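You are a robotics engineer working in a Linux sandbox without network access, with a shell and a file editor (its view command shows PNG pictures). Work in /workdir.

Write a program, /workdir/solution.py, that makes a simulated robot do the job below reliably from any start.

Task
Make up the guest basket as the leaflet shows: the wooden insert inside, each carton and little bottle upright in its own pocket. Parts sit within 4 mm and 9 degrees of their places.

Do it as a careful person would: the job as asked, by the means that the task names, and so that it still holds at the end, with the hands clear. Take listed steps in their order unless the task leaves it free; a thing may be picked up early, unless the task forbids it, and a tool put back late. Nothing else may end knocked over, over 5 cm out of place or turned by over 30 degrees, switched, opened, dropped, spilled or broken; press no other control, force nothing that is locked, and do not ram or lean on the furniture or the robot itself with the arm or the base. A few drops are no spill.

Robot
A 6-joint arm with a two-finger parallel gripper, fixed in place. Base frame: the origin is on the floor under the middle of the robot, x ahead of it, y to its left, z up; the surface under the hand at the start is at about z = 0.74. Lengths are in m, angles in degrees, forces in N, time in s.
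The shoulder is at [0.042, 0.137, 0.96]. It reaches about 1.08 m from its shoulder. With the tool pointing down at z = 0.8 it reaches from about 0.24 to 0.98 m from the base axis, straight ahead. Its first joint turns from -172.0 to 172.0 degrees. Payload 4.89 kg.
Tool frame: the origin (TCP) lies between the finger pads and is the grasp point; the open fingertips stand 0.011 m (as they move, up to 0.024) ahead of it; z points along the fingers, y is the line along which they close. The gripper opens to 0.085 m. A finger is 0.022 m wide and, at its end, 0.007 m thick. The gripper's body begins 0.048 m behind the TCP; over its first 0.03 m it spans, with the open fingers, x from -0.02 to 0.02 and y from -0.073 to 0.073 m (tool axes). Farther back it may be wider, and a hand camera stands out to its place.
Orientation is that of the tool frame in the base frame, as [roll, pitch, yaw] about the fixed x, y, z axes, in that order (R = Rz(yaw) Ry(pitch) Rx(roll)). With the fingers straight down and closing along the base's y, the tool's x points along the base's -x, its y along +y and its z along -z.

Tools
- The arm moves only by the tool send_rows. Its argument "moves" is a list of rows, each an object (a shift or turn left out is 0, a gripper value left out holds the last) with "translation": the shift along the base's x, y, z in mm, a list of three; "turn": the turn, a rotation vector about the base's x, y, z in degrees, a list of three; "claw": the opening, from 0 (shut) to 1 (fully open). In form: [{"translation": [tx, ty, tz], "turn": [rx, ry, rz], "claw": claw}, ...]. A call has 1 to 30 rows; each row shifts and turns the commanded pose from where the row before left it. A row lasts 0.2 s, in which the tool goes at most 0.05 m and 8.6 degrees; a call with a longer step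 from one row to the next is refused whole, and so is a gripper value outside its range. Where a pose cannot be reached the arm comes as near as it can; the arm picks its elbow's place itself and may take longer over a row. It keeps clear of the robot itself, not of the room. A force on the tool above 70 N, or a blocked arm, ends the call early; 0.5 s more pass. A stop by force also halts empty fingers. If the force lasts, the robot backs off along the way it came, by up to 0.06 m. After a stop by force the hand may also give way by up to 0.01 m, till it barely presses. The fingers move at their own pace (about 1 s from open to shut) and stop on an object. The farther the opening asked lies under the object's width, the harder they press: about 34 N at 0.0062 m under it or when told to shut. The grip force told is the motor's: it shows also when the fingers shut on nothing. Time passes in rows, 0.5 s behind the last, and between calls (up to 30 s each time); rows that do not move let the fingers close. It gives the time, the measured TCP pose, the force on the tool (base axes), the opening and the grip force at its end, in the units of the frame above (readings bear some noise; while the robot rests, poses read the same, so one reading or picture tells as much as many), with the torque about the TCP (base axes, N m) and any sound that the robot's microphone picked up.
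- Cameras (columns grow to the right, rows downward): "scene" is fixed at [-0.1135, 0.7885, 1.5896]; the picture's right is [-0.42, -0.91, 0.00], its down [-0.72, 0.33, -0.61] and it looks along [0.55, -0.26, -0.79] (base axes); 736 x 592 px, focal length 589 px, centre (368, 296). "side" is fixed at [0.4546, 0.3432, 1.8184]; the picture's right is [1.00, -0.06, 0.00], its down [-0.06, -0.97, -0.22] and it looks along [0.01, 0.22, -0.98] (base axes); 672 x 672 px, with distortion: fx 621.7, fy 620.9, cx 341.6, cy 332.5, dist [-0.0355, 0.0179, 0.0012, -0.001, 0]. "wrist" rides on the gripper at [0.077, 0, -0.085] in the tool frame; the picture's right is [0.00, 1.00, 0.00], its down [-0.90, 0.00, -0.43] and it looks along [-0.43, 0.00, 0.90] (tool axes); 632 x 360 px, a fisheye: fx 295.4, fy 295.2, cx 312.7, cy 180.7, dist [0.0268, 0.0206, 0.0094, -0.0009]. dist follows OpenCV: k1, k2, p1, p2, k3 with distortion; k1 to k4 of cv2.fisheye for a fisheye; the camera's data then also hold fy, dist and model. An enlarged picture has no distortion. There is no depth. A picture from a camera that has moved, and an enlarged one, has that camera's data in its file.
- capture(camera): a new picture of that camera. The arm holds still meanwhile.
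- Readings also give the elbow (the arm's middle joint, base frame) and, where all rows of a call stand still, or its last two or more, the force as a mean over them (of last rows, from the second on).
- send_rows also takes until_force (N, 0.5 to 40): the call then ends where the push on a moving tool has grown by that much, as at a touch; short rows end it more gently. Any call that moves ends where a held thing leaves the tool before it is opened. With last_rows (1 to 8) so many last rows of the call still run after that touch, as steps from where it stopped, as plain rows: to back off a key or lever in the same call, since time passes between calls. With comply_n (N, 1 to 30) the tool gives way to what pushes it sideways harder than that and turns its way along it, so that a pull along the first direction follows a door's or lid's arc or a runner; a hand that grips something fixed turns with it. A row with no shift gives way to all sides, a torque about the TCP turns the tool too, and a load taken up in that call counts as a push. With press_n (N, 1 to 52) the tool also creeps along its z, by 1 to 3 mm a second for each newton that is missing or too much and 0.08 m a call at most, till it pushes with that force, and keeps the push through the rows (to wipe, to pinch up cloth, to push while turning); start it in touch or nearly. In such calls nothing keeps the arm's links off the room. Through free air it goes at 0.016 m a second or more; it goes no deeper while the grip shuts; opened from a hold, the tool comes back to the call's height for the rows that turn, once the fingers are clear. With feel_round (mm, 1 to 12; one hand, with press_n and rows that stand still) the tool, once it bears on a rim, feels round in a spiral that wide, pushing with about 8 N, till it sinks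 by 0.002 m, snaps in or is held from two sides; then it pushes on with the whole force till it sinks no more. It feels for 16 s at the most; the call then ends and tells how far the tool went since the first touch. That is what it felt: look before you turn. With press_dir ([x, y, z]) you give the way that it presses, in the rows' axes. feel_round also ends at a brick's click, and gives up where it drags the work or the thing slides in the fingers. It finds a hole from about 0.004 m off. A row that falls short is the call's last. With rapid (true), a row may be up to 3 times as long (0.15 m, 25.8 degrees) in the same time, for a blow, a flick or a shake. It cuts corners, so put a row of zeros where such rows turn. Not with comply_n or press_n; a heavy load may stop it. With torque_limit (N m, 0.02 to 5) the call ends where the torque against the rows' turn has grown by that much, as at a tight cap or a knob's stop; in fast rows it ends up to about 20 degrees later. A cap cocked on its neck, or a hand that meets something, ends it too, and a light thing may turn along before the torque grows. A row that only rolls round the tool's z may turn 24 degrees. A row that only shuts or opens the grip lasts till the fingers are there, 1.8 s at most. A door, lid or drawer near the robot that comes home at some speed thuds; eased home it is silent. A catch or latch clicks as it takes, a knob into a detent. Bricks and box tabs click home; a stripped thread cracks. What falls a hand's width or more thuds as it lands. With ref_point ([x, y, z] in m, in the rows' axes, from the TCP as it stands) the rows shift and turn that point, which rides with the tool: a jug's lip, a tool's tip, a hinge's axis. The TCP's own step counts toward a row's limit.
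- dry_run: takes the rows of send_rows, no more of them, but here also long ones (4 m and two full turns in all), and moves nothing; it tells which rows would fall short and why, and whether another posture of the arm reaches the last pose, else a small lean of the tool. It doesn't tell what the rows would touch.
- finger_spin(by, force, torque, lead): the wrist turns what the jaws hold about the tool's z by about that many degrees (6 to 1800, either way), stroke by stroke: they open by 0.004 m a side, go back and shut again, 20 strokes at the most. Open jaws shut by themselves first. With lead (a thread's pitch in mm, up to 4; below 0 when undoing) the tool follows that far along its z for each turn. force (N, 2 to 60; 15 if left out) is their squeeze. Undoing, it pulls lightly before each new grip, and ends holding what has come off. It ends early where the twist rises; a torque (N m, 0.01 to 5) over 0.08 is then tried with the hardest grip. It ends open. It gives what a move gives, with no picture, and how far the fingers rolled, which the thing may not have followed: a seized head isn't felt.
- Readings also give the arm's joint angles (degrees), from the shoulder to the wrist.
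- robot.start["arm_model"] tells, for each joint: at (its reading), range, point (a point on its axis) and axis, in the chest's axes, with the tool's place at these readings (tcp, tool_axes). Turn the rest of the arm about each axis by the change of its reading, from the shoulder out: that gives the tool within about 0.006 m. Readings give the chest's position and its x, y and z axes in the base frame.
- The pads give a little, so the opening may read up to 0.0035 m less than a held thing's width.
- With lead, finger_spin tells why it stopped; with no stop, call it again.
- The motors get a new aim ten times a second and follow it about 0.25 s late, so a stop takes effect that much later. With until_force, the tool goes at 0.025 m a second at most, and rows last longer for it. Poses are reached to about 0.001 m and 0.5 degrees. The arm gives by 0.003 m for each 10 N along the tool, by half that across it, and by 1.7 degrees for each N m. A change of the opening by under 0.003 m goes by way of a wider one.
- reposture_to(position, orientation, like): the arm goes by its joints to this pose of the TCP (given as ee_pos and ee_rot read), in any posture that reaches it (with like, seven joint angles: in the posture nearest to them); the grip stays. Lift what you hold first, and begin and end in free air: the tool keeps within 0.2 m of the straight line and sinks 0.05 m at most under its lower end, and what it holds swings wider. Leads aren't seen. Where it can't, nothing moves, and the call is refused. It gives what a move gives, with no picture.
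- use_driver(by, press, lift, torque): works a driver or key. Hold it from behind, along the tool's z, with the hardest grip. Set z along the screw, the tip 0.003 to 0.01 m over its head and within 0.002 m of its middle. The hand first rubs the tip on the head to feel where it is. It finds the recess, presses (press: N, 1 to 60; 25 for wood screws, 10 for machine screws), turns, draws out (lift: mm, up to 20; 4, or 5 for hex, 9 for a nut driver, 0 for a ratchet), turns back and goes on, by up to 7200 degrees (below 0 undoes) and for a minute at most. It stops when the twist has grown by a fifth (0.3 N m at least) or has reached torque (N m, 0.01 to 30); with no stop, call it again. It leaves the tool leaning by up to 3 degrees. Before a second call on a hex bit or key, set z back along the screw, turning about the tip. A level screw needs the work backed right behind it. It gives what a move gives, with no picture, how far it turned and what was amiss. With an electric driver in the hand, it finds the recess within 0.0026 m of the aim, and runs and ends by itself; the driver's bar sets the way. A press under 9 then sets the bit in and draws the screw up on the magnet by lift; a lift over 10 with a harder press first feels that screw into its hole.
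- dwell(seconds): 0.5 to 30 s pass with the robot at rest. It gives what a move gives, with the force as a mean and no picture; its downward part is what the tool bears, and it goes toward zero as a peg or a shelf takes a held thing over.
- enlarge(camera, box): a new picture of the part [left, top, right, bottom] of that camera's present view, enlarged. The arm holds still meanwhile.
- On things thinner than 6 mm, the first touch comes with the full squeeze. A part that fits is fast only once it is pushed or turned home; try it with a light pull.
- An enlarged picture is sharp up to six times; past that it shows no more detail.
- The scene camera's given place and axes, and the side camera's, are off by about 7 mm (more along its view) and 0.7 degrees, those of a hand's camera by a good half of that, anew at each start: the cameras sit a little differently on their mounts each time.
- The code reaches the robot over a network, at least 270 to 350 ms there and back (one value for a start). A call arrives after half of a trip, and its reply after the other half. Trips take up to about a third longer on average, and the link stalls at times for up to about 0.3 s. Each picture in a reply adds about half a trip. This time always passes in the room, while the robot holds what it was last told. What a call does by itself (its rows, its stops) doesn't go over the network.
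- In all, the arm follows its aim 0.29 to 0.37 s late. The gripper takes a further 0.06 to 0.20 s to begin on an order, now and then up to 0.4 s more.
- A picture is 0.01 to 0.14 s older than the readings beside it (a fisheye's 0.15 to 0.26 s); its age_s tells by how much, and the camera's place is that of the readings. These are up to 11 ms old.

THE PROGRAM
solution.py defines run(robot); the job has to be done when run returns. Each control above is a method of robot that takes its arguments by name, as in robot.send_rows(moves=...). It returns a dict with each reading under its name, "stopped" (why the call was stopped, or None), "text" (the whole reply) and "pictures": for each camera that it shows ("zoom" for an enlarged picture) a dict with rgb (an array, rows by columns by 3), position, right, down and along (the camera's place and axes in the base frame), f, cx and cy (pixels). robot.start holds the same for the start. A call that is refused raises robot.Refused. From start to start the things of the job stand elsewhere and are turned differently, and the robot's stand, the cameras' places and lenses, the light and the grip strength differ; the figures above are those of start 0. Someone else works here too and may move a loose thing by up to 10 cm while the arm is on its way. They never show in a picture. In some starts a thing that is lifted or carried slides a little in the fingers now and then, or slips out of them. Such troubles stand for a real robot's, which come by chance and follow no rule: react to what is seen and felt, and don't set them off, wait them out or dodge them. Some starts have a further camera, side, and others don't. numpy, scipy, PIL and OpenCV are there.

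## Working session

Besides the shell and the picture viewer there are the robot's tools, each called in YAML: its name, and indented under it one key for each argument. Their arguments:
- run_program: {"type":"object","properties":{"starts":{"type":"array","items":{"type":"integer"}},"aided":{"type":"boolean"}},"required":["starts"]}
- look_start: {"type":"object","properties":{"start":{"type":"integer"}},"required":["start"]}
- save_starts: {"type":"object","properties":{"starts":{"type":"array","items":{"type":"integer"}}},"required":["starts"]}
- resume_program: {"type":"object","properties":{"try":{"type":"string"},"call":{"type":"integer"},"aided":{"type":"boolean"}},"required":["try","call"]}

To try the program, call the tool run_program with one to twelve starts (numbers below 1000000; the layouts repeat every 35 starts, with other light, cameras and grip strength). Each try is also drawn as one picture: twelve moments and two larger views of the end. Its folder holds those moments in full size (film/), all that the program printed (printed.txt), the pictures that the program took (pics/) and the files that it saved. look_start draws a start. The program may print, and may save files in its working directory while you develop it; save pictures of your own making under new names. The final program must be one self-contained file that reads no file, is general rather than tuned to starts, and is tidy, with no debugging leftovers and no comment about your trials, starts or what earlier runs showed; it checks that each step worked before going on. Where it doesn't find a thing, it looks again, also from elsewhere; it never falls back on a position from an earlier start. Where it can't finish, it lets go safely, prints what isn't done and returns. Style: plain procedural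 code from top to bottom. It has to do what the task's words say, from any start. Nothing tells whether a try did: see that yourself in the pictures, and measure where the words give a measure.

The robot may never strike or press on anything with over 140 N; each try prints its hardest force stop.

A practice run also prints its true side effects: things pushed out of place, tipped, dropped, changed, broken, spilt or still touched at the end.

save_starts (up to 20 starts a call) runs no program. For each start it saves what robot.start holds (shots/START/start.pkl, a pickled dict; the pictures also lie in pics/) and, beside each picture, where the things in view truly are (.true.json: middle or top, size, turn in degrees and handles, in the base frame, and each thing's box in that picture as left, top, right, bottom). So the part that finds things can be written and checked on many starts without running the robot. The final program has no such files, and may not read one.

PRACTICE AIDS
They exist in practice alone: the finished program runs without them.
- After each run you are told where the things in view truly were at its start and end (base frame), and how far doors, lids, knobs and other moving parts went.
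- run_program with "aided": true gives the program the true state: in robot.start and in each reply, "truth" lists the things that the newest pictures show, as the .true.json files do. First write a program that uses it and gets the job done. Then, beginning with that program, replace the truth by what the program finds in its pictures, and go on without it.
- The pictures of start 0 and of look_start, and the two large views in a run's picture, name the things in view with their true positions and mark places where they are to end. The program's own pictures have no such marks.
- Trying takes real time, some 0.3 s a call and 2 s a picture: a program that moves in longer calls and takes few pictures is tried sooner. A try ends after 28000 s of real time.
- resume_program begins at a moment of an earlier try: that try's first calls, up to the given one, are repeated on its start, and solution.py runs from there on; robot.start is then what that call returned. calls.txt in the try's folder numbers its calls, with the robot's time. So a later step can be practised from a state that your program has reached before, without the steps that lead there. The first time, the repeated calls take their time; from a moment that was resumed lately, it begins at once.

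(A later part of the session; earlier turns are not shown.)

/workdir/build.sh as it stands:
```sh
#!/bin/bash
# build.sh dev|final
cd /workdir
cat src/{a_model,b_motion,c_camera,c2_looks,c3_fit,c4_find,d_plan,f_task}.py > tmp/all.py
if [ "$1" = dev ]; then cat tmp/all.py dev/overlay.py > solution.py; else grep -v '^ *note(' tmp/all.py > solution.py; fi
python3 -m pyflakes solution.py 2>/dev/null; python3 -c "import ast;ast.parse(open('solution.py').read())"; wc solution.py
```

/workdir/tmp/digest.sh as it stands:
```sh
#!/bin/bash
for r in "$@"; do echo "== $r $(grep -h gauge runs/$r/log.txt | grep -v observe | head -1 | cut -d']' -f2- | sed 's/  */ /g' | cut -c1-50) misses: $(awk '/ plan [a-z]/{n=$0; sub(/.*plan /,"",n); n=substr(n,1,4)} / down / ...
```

run_program:
  starts: [7,13,14,16,17,20,22,23,29,31,32,34]
  aided: true

```text
start 7: the program ran to its end; ended at 1032 s after 507 calls; force stops 0; side effects: none; picture: runs/039_start7/film.png
truly, at the start (base frame, m): guest basket middle [0.591, 0.501, 0.784], turned -46.0 degrees; wooden insert middle [0.405, 0.683, 0.773], turned -43.0 degrees; guest soap carton middle [0.503, 0.303, 0.766], turned 112.0 degrees; shower cap carton middle [0.665, 0.633, 0.776], turned -31.0 degrees; dental kit carton middle [0.662, 0.206, 0.748], turned 70.0 degrees; comb carton middle [0.79, 0.334, 0.748], turned 24.0 degrees; guest shampoo miniature middle [0.305, 0.536, 0.767], turned -160.0 degrees; guest conditioner miniature middle [0.358, 0.499, 0.767], turned -60.0 degrees; guest bath gel miniature middle [0.43, 0.419, 0.767], turned -34.0 degrees; guest lotion miniature middle [0.384, 0.851, 0.767], turned 65.0 degrees
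truly, at the end (base frame, m): guest basket middle [0.591, 0.501, 0.784], turned -46.0 degrees; wooden insert middle [0.592, 0.501, 0.778], turned -46.0 degrees; guest soap carton middle [0.573, 0.539, 0.775], turned 134.0 degrees; shower cap carton middle [0.63, 0.48, 0.785], turned -46.0 degrees; dental kit carton middle [0.611, 0.55, 0.845], turned 134.0 degrees; comb carton middle [0.641, 0.52, 0.845], turned 134.0 degrees; guest shampoo miniature middle [0.542, 0.519, 0.776], turned 102.0 degrees; guest conditioner miniature middle [0.548, 0.48, 0.776], turned -35.0 degrees; guest bath gel miniature middle [0.569, 0.456, 0.776], turned 63.0 degrees; guest lotion miniature middle [0.608, 0.452, 0.776], turned -56.0 degrees; leaflet middle [0.819, 0.687, 0.873], turned -48.0 degrees
The guest basket is made up.

start 13: the program ran to its end; ended at 848 s after 408 calls; force stops 0; side effects: none; picture: runs/039_start13/film.png
truly, at the start (base frame, m): guest basket middle [0.391, 0.586, 0.784], turned -43.0 degrees; wooden insert middle [0.283, 0.804, 0.773], turned -134.0 degrees; guest soap carton middle [0.693, 0.534, 0.766], turned -127.0 degrees; shower cap carton middle [0.644, 0.618, 0.776], turned -47.0 degrees; dental kit carton middle [0.468, 0.305, 0.748], turned 33.0 degrees; comb carton middle [0.63, 0.414, 0.748], turned 27.0 degrees; guest shampoo miniature middle [0.176, 0.93, 0.767], turned -39.0 degrees; guest conditioner miniature middle [0.06, 0.714, 0.767], turned 147.0 degrees; guest bath gel miniature middle [0.09, 0.79, 0.767], turned 37.0 degrees; guest lotion miniature middle [0.227, 0.91, 0.767], turned 80.0 degrees
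truly, at the end (base frame, m): guest basket middle [0.391, 0.586, 0.784], turned -43.0 degrees; wooden insert middle [0.39, 0.586, 0.778], turned -43.0 degrees; guest soap carton middle [0.369, 0.623, 0.775], turned -43.0 degrees; shower cap carton middle [0.428, 0.566, 0.785], turned -43.0 degrees; dental kit carton middle [0.406, 0.636, 0.845], turned -43.0 degrees; comb carton middle [0.437, 0.608, 0.845], turned -43.0 degrees; guest shampoo miniature middle [0.339, 0.601, 0.776], turned -114.0 degrees; guest conditioner miniature middle [0.345, 0.562, 0.776], turned -80.0 degrees; guest bath gel miniature middle [0.369, 0.541, 0.776], turned -129.0 degrees; guest lotion miniature middle [0.409, 0.537, 0.776], turned -40.0 degrees
The guest basket is made up.

start 14: the program ran to its end; ended at 806 s after 393 calls; force stops 0; side effects: none; picture: runs/039_start14/film.png
truly, at the start (base frame, m): guest basket middle [0.469, 0.509, 0.784], turned -135.0 degrees; wooden insert middle [0.291, 0.703, 0.773], turned -67.0 degrees; guest soap carton middle [0.592, 0.645, 0.766], turned -93.0 degrees; shower cap carton middle [0.712, 0.542, 0.776], turned 108.0 degrees; dental kit carton middle [0.607, 0.261, 0.748], turned 29.0 degrees; comb carton middle [0.68, 0.41, 0.748], turned 73.0 degrees; guest shampoo miniature middle [0.176, 0.624, 0.767], turned -131.0 degrees; guest conditioner miniature middle [0.273, 0.414, 0.767], turned 119.0 degrees; guest bath gel miniature middle [0.387, 0.357, 0.767], turned -149.0 degrees; guest lotion miniature middle [0.142, 0.765, 0.767], turned -28.0 degrees
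truly, at the end (base frame, m): guest basket middle [0.47, 0.508, 0.784], turned -135.0 degrees; wooden insert middle [0.471, 0.508, 0.778], turned -136.0 degrees; guest soap carton middle [0.509, 0.529, 0.775], turned -136.0 degrees; shower cap carton middle [0.45, 0.47, 0.785], turned 44.0 degrees; dental kit carton middle [0.521, 0.488, 0.845], turned 44.0 degrees; comb carton middle [0.49, 0.46, 0.845], turned -136.0 degrees; guest shampoo miniature middle [0.488, 0.559, 0.776], turned -150.0 degrees; guest conditioner miniature middle [0.449, 0.553, 0.776], turned 112.0 degrees; guest bath gel miniature middle [0.427, 0.532, 0.776], turned -8.0 degrees; guest lotion miniature middle [0.422, 0.493, 0.776], turned 80.0 degrees
The guest basket is made up.

start 16: the program ran to its end; ended at 650 s after 330 calls; force stops 0; side effects: none; picture: runs/039_start16/film.png
truly, at the start (base frame, m): guest basket middle [0.609, 0.583, 0.784], turned 43.0 degrees; wooden insert middle [0.433, 0.863, 0.773], turned 31.0 degrees; guest soap carton middle [0.793, 0.448, 0.766], turned -121.0 degrees; shower cap carton middle [0.886, 0.445, 0.776], turned 70.0 degrees; dental kit carton middle [0.646, 0.288, 0.748], turned 71.0 degrees; comb carton middle [0.739, 0.384, 0.748], turned 41.0 degrees; guest shampoo miniature middle [0.32, 0.727, 0.767], turned -137.0 degrees; guest conditioner miniature middle [0.228, 0.858, 0.767], turned 159.0 degrees; guest bath gel miniature middle [0.412, 0.596, 0.767], turned -102.0 degrees; guest lotion miniature middle [0.451, 0.648, 0.767], turned 65.0 degrees
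truly, at the end (base frame, m): guest basket middle [0.609, 0.583, 0.784], turned 43.0 degrees; wooden insert middle [0.609, 0.582, 0.778], turned 42.0 degrees; guest soap carton middle [0.569, 0.564, 0.775], turned -138.0 degrees; shower cap carton middle [0.631, 0.618, 0.785], turned 42.0 degrees; dental kit carton middle [0.56, 0.604, 0.845], turned -138.0 degrees; comb carton middle [0.591, 0.632, 0.845], turned 42.0 degrees; guest shampoo miniature middle [0.59, 0.534, 0.776], turned -132.0 degrees; guest conditioner miniature middle [0.63, 0.535, 0.776], turned 45.0 degrees; guest bath gel miniature middle [0.653, 0.556, 0.776], turned -95.0 degrees; guest lotion miniature middle [0.66, 0.595, 0.776], turned -88.0 degrees
The guest basket is made up.

start 17: the program ran to its end; ended at 934 s after 466 calls; force stops 0; side effects: none; picture: runs/039_start17/film.png
truly, at the start (base frame, m): guest basket middle [0.551, 0.542, 0.784], turned -45.0 degrees; wooden insert middle [0.128, 0.782, 0.773], turned 60.0 degrees; guest soap carton middle [0.604, 0.726, 0.766], turned -71.0 degrees; shower cap carton middle [0.829, 0.476, 0.776], turned 36.0 degrees; dental kit carton middle [0.614, 0.255, 0.748], turned 72.0 degrees; comb carton middle [0.719, 0.341, 0.748], turned 41.0 degrees; guest shampoo miniature middle [0.442, 0.679, 0.767], turned -64.0 degrees; guest conditioner miniature middle [0.377, 0.775, 0.767], turned -29.0 degrees; guest bath gel miniature middle [0.461, 0.379, 0.767], turned 55.0 degrees; guest lotion miniature middle [0.321, 0.61, 0.767], turned 53.0 degrees
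truly, at the end (base frame, m): guest basket middle [0.553, 0.542, 0.784], turned -46.0 degrees; wooden insert middle [0.553, 0.542, 0.778], turned -46.0 degrees; guest soap carton middle [0.534, 0.579, 0.775], turned -46.0 degrees; shower cap carton middle [0.591, 0.52, 0.785], turned -46.0 degrees; dental kit carton middle [0.572, 0.591, 0.845], turned -47.0 degrees; comb carton middle [0.601, 0.56, 0.845], turned -46.0 degrees; guest shampoo miniature middle [0.504, 0.559, 0.776], turned -79.0 degrees; guest conditioner miniature middle [0.508, 0.52, 0.776], turned -110.0 degrees; guest bath gel miniature middle [0.53, 0.497, 0.776], turned 1.0 degrees; guest lotion miniature middle [0.569, 0.491, 0.776], turned -8.0 degrees; leaflet middle [0.771, 0.77, 0.873], turned -45.0 degrees
The guest basket is made up.

start 20: the program ran to its end; ended at 1221 s after 579 calls; force stops 0; side effects: none; picture: runs/039_start20/film.png
truly, at the start (base frame, m): guest basket middle [0.306, 0.471, 0.784], turned 128.0 degrees; wooden insert middle [0.369, 0.783, 0.773], turned 114.0 degrees; guest soap carton middle [0.739, 0.545, 0.766], turned 24.0 degrees; shower cap carton middle [0.427, 0.268, 0.776], turned -124.0 degrees; dental kit carton middle [0.537, 0.318, 0.748], turned 48.0 degrees; comb carton middle [0.682, 0.448, 0.748], turned 42.0 degrees; guest shampoo miniature middle [0.195, 0.749, 0.767], turned 71.0 degrees; guest conditioner miniature middle [0.145, 0.587, 0.767], turned 58.0 degrees; guest bath gel miniature middle [0.424, 0.338, 0.767], turned 38.0 degrees; guest lotion miniature middle [0.157, 0.831, 0.767], turned 60.0 degrees
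truly, at the end (base frame, m): guest basket middle [0.305, 0.473, 0.784], turned 127.0 degrees; wooden insert middle [0.306, 0.472, 0.778], turned -54.0 degrees; guest soap carton middle [0.292, 0.513, 0.775], turned 126.0 degrees; shower cap carton middle [0.34, 0.446, 0.785], turned -54.0 degrees; dental kit carton middle [0.332, 0.519, 0.845], turned -54.0 degrees; comb carton middle [0.356, 0.485, 0.845], turned 126.0 degrees; guest shampoo miniature middle [0.26, 0.496, 0.776], turned 82.0 degrees; guest conditioner miniature middle [0.258, 0.457, 0.776], turned -162.0 degrees; guest bath gel miniature middle [0.277, 0.431, 0.776], turned 3.0 degrees; guest lotion miniature middle [0.314, 0.42, 0.776], turned 10.0 degrees
The guest basket is made up.

start 22: the program ran to its end; ended at 896 s after 434 calls; force stops 0; side effects: none; picture: runs/039_start22/film.png
truly, at the start (base frame, m): guest basket middle [0.698, 0.098, 0.784], turned -92.0 degrees; wooden insert middle [0.705, 0.321, 0.773], turned -89.0 degrees; guest soap carton middle [0.909, -0.122, 0.766], turned -26.0 degrees; shower cap carton middle [0.798, -0.162, 0.776], turned 43.0 degrees; dental kit carton middle [0.472, -0.147, 0.748], turned -34.0 degrees; comb carton middle [0.627, -0.171, 0.748], turned 32.0 degrees; guest shampoo miniature middle [0.466, 0.419, 0.767], turned 8.0 degrees; guest conditioner miniature middle [0.577, 0.47, 0.767], turned 92.0 degrees; guest bath gel miniature middle [0.468, 0.494, 0.767], turned -134.0 degrees; guest lotion miniature middle [0.521, 0.137, 0.767], turned 108.0 degrees
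truly, at the end (base frame, m): guest basket middle [0.701, 0.09, 0.784], turned -91.0 degrees; wooden insert middle [0.701, 0.09, 0.778], turned -92.0 degrees; guest soap carton middle [0.713, 0.131, 0.775], turned 88.0 degrees; shower cap carton middle [0.711, 0.048, 0.785], turned -92.0 degrees; dental kit carton middle [0.749, 0.112, 0.845], turned -92.0 degrees; comb carton middle [0.749, 0.069, 0.845], turned 88.0 degrees; guest shampoo miniature middle [0.678, 0.137, 0.776], turned -19.0 degrees; guest conditioner miniature middle [0.653, 0.108, 0.776], turned -110.0 degrees; guest bath gel miniature middle [0.652, 0.077, 0.776], turned 174.0 degrees; guest lotion miniature middle [0.675, 0.045, 0.776], turned 40.0 degrees
The guest basket is made up.

start 23: the program ran to its end; ended at 787 s after 383 calls; force stops 0; side effects: none; picture: runs/039_start23/film.png
truly, at the start (base frame, m): guest basket middle [0.515, 0.566, 0.784], turned -50.0 degrees; wooden insert middle [0.371, 0.781, 0.773], turned 146.0 degrees; guest soap carton middle [0.661, 0.643, 0.766], turned -27.0 degrees; shower cap carton middle [0.749, 0.551, 0.776], turned 173.0 degrees; dental kit carton middle [0.532, 0.238, 0.748], turned 46.0 degrees; comb carton middle [0.67, 0.338, 0.748], turned 30.0 degrees; guest shampoo miniature middle [0.183, 0.792, 0.767], turned -164.0 degrees; guest conditioner miniature middle [0.325, 0.537, 0.767], turned 172.0 degrees; guest bath gel miniature middle [0.116, 0.762, 0.767], turned -44.0 degrees; guest lotion miniature middle [0.122, 0.536, 0.767], turned 88.0 degrees
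truly, at the end (base frame, m): guest basket middle [0.524, 0.548, 0.784], turned -45.0 degrees; wooden insert middle [0.524, 0.548, 0.778], turned -46.0 degrees; guest soap carton middle [0.504, 0.585, 0.775], turned -46.0 degrees; shower cap carton middle [0.561, 0.527, 0.785], turned 135.0 degrees; dental kit carton middle [0.544, 0.597, 0.845], turned 133.0 degrees; comb carton middle [0.572, 0.566, 0.845], turned -46.0 degrees; guest shampoo miniature middle [0.473, 0.565, 0.776], turned -146.0 degrees; guest conditioner miniature middle [0.479, 0.526, 0.776], turned -126.0 degrees; guest bath gel miniature middle [0.501, 0.503, 0.776], turned -154.0 degrees; guest lotion miniature middle [0.54, 0.498, 0.776], turned -37.0 degrees
The guest basket is made up.

start 29: the program ran to its end; ended at 718 s after 345 calls; force stops 0; side effects: none; picture: runs/039_start29/film.png
truly, at the start (base frame, m): guest basket middle [0.502, 0.573, 0.784], turned -45.0 degrees; wooden insert middle [0.393, 0.798, 0.773], turned -36.0 degrees; guest soap carton middle [0.723, 0.487, 0.766], turned -80.0 degrees; shower cap carton middle [0.617, 0.69, 0.776], turned 38.0 degrees; dental kit carton middle [0.584, 0.308, 0.748], turned 48.0 degrees; comb carton middle [0.669, 0.352, 0.748], turned 35.0 degrees; guest shampoo miniature middle [0.336, 0.525, 0.767], turned 115.0 degrees; guest conditioner miniature middle [0.291, 0.625, 0.767], turned -116.0 degrees; guest bath gel miniature middle [0.129, 0.798, 0.767], turned -13.0 degrees; guest lotion miniature middle [0.274, 0.532, 0.767], turned -36.0 degrees
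truly, at the end (base frame, m): guest basket middle [0.502, 0.573, 0.784], turned -45.0 degrees; wooden insert middle [0.502, 0.573, 0.778], turned -45.0 degrees; guest soap carton middle [0.481, 0.611, 0.775], turned -45.0 degrees; shower cap carton middle [0.54, 0.552, 0.785], turned -45.0 degrees; dental kit carton middle [0.519, 0.623, 0.845], turned -45.0 degrees; comb carton middle [0.55, 0.593, 0.845], turned -45.0 degrees; guest shampoo miniature middle [0.452, 0.59, 0.776], turned 157.0 degrees; guest conditioner miniature middle [0.456, 0.55, 0.776], turned -118.0 degrees; guest bath gel miniature middle [0.478, 0.527, 0.776], turned 142.0 degrees; guest lotion miniature middle [0.518, 0.524, 0.776], turned 144.0 degrees; leaflet middle [0.74, 0.782, 0.873], turned -44.0 degrees
The guest basket is made up.

start 31: the program ran to its end; ended at 862 s after 418 calls; force stops 0; side effects: none; picture: runs/039_start31/film.png
truly, at the start (base frame, m): guest basket middle [0.679, 0.325, 0.784], turned -45.0 degrees; wooden insert middle [0.556, 0.516, 0.773], turned -44.0 degrees; guest soap carton middle [0.874, 0.214, 0.766], turned -48.0 degrees; shower cap carton middle [0.757, 0.444, 0.776], turned 129.0 degrees; dental kit carton middle [0.786, 0.05, 0.748], turned 56.0 degrees; comb carton middle [0.839, 0.131, 0.748], turned 55.0 degrees; guest shampoo miniature middle [0.498, 0.686, 0.767], turned -56.0 degrees; guest conditioner miniature middle [0.426, 0.391, 0.767], turned 92.0 degrees; guest bath gel miniature middle [0.617, 0.158, 0.767], turned -88.0 degrees; guest lotion miniature middle [0.442, 0.626, 0.767], turned -26.0 degrees
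truly, at the end (base frame, m): guest basket middle [0.683, 0.327, 0.784], turned -47.0 degrees; wooden insert middle [0.684, 0.325, 0.778], turned -48.0 degrees; guest soap carton middle [0.664, 0.363, 0.775], turned -48.0 degrees; shower cap carton middle [0.72, 0.303, 0.785], turned 132.0 degrees; dental kit carton middle [0.704, 0.373, 0.845], turned -48.0 degrees; comb carton middle [0.732, 0.342, 0.845], turned -46.0 degrees; guest shampoo miniature middle [0.634, 0.343, 0.776], turned -115.0 degrees; guest conditioner miniature middle [0.638, 0.306, 0.776], turned 80.0 degrees; guest bath gel miniature middle [0.659, 0.282, 0.776], turned 96.0 degrees; guest lotion miniature middle [0.698, 0.274, 0.776], turned -104.0 degrees; leaflet middle [0.88, 0.563, 0.873], turned -44.0 degrees
The guest basket is made up.

start 32: the program ran to its end; ended at 665 s after 320 calls; force stops 0; side effects: none; picture: runs/039_start32/film.png
truly, at the start (base frame, m): guest basket middle [0.502, 0.593, 0.784], turned -48.0 degrees; wooden insert middle [0.218, 0.766, 0.773], turned 134.0 degrees; guest soap carton middle [0.354, 0.511, 0.766], turned 77.0 degrees; shower cap carton middle [0.82, 0.427, 0.776], turned 104.0 degrees; dental kit carton middle [0.588, 0.27, 0.748], turned 38.0 degrees; comb carton middle [0.677, 0.39, 0.748], turned 39.0 degrees; guest shampoo miniature middle [0.402, 0.367, 0.767], turned -83.0 degrees; guest conditioner miniature middle [0.223, 0.591, 0.767], turned 35.0 degrees; guest bath gel miniature middle [0.38, 0.459, 0.767], turned 120.0 degrees; guest lotion miniature middle [0.015, 0.74, 0.767], turned -21.0 degrees
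truly, at the end (base frame, m): guest basket middle [0.502, 0.593, 0.784], turned -48.0 degrees; wooden insert middle [0.503, 0.593, 0.778], turned -48.0 degrees; guest soap carton middle [0.485, 0.632, 0.775], turned 132.0 degrees; shower cap carton middle [0.54, 0.571, 0.785], turned -48.0 degrees; dental kit carton middle [0.523, 0.642, 0.845], turned -48.0 degrees; comb carton middle [0.551, 0.611, 0.845], turned -48.0 degrees; guest shampoo miniature middle [0.453, 0.612, 0.776], turned 45.0 degrees; guest conditioner miniature middle [0.456, 0.573, 0.776], turned 39.0 degrees; guest bath gel miniature middle [0.478, 0.55, 0.776], turned 84.0 degrees; guest lotion miniature middle [0.517, 0.542, 0.776], turned -120.0 degrees; leaflet middle [0.696, 0.766, 0.873], turned -45.0 degrees
The guest basket is made up.

start 34: the program ran to its end; ended at 931 s after 430 calls; force stops 0; side effects: none; picture: runs/039_start34/film.png
truly, at the start (base frame, m): guest basket middle [0.54, 0.534, 0.784], turned -46.0 degrees; wooden insert middle [0.436, 0.779, 0.773], turned 145.0 degrees; guest soap carton middle [0.519, 0.261, 0.766], turned 144.0 degrees; shower cap carton middle [0.721, 0.309, 0.776], turned -41.0 degrees; dental kit carton middle [0.669, 0.26, 0.748], turned 55.0 degrees; comb carton middle [0.763, 0.34, 0.748], turned 49.0 degrees; guest shampoo miniature middle [0.354, 0.64, 0.767], turned -18.0 degrees; guest conditioner miniature middle [0.406, 0.446, 0.767], turned -14.0 degrees; guest bath gel miniature middle [0.256, 0.732, 0.767], turned 9.0 degrees; guest lotion miniature middle [0.315, 0.548, 0.767], turned 36.0 degrees
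truly, at the end (base frame, m): guest basket middle [0.539, 0.526, 0.784], turned -42.0 degrees; wooden insert middle [0.539, 0.526, 0.778], turned -42.0 degrees; guest soap carton middle [0.517, 0.562, 0.775], turned 138.0 degrees; shower cap carton middle [0.577, 0.508, 0.785], turned -42.0 degrees; dental kit carton middle [0.554, 0.576, 0.845], turned -41.0 degrees; comb carton middle [0.585, 0.548, 0.845], turned 138.0 degrees; guest shampoo miniature middle [0.489, 0.54, 0.776], turned 139.0 degrees; guest conditioner miniature middle [0.496, 0.5, 0.776], turned 10.0 degrees; guest bath gel miniature middle [0.52, 0.48, 0.776], turned 120.0 degrees; guest lotion miniature middle [0.558, 0.477, 0.776], turned -155.0 degrees; leaflet middle [0.767, 0.651, 0.873], turned -48.0 degrees
The guest basket is made up.
```

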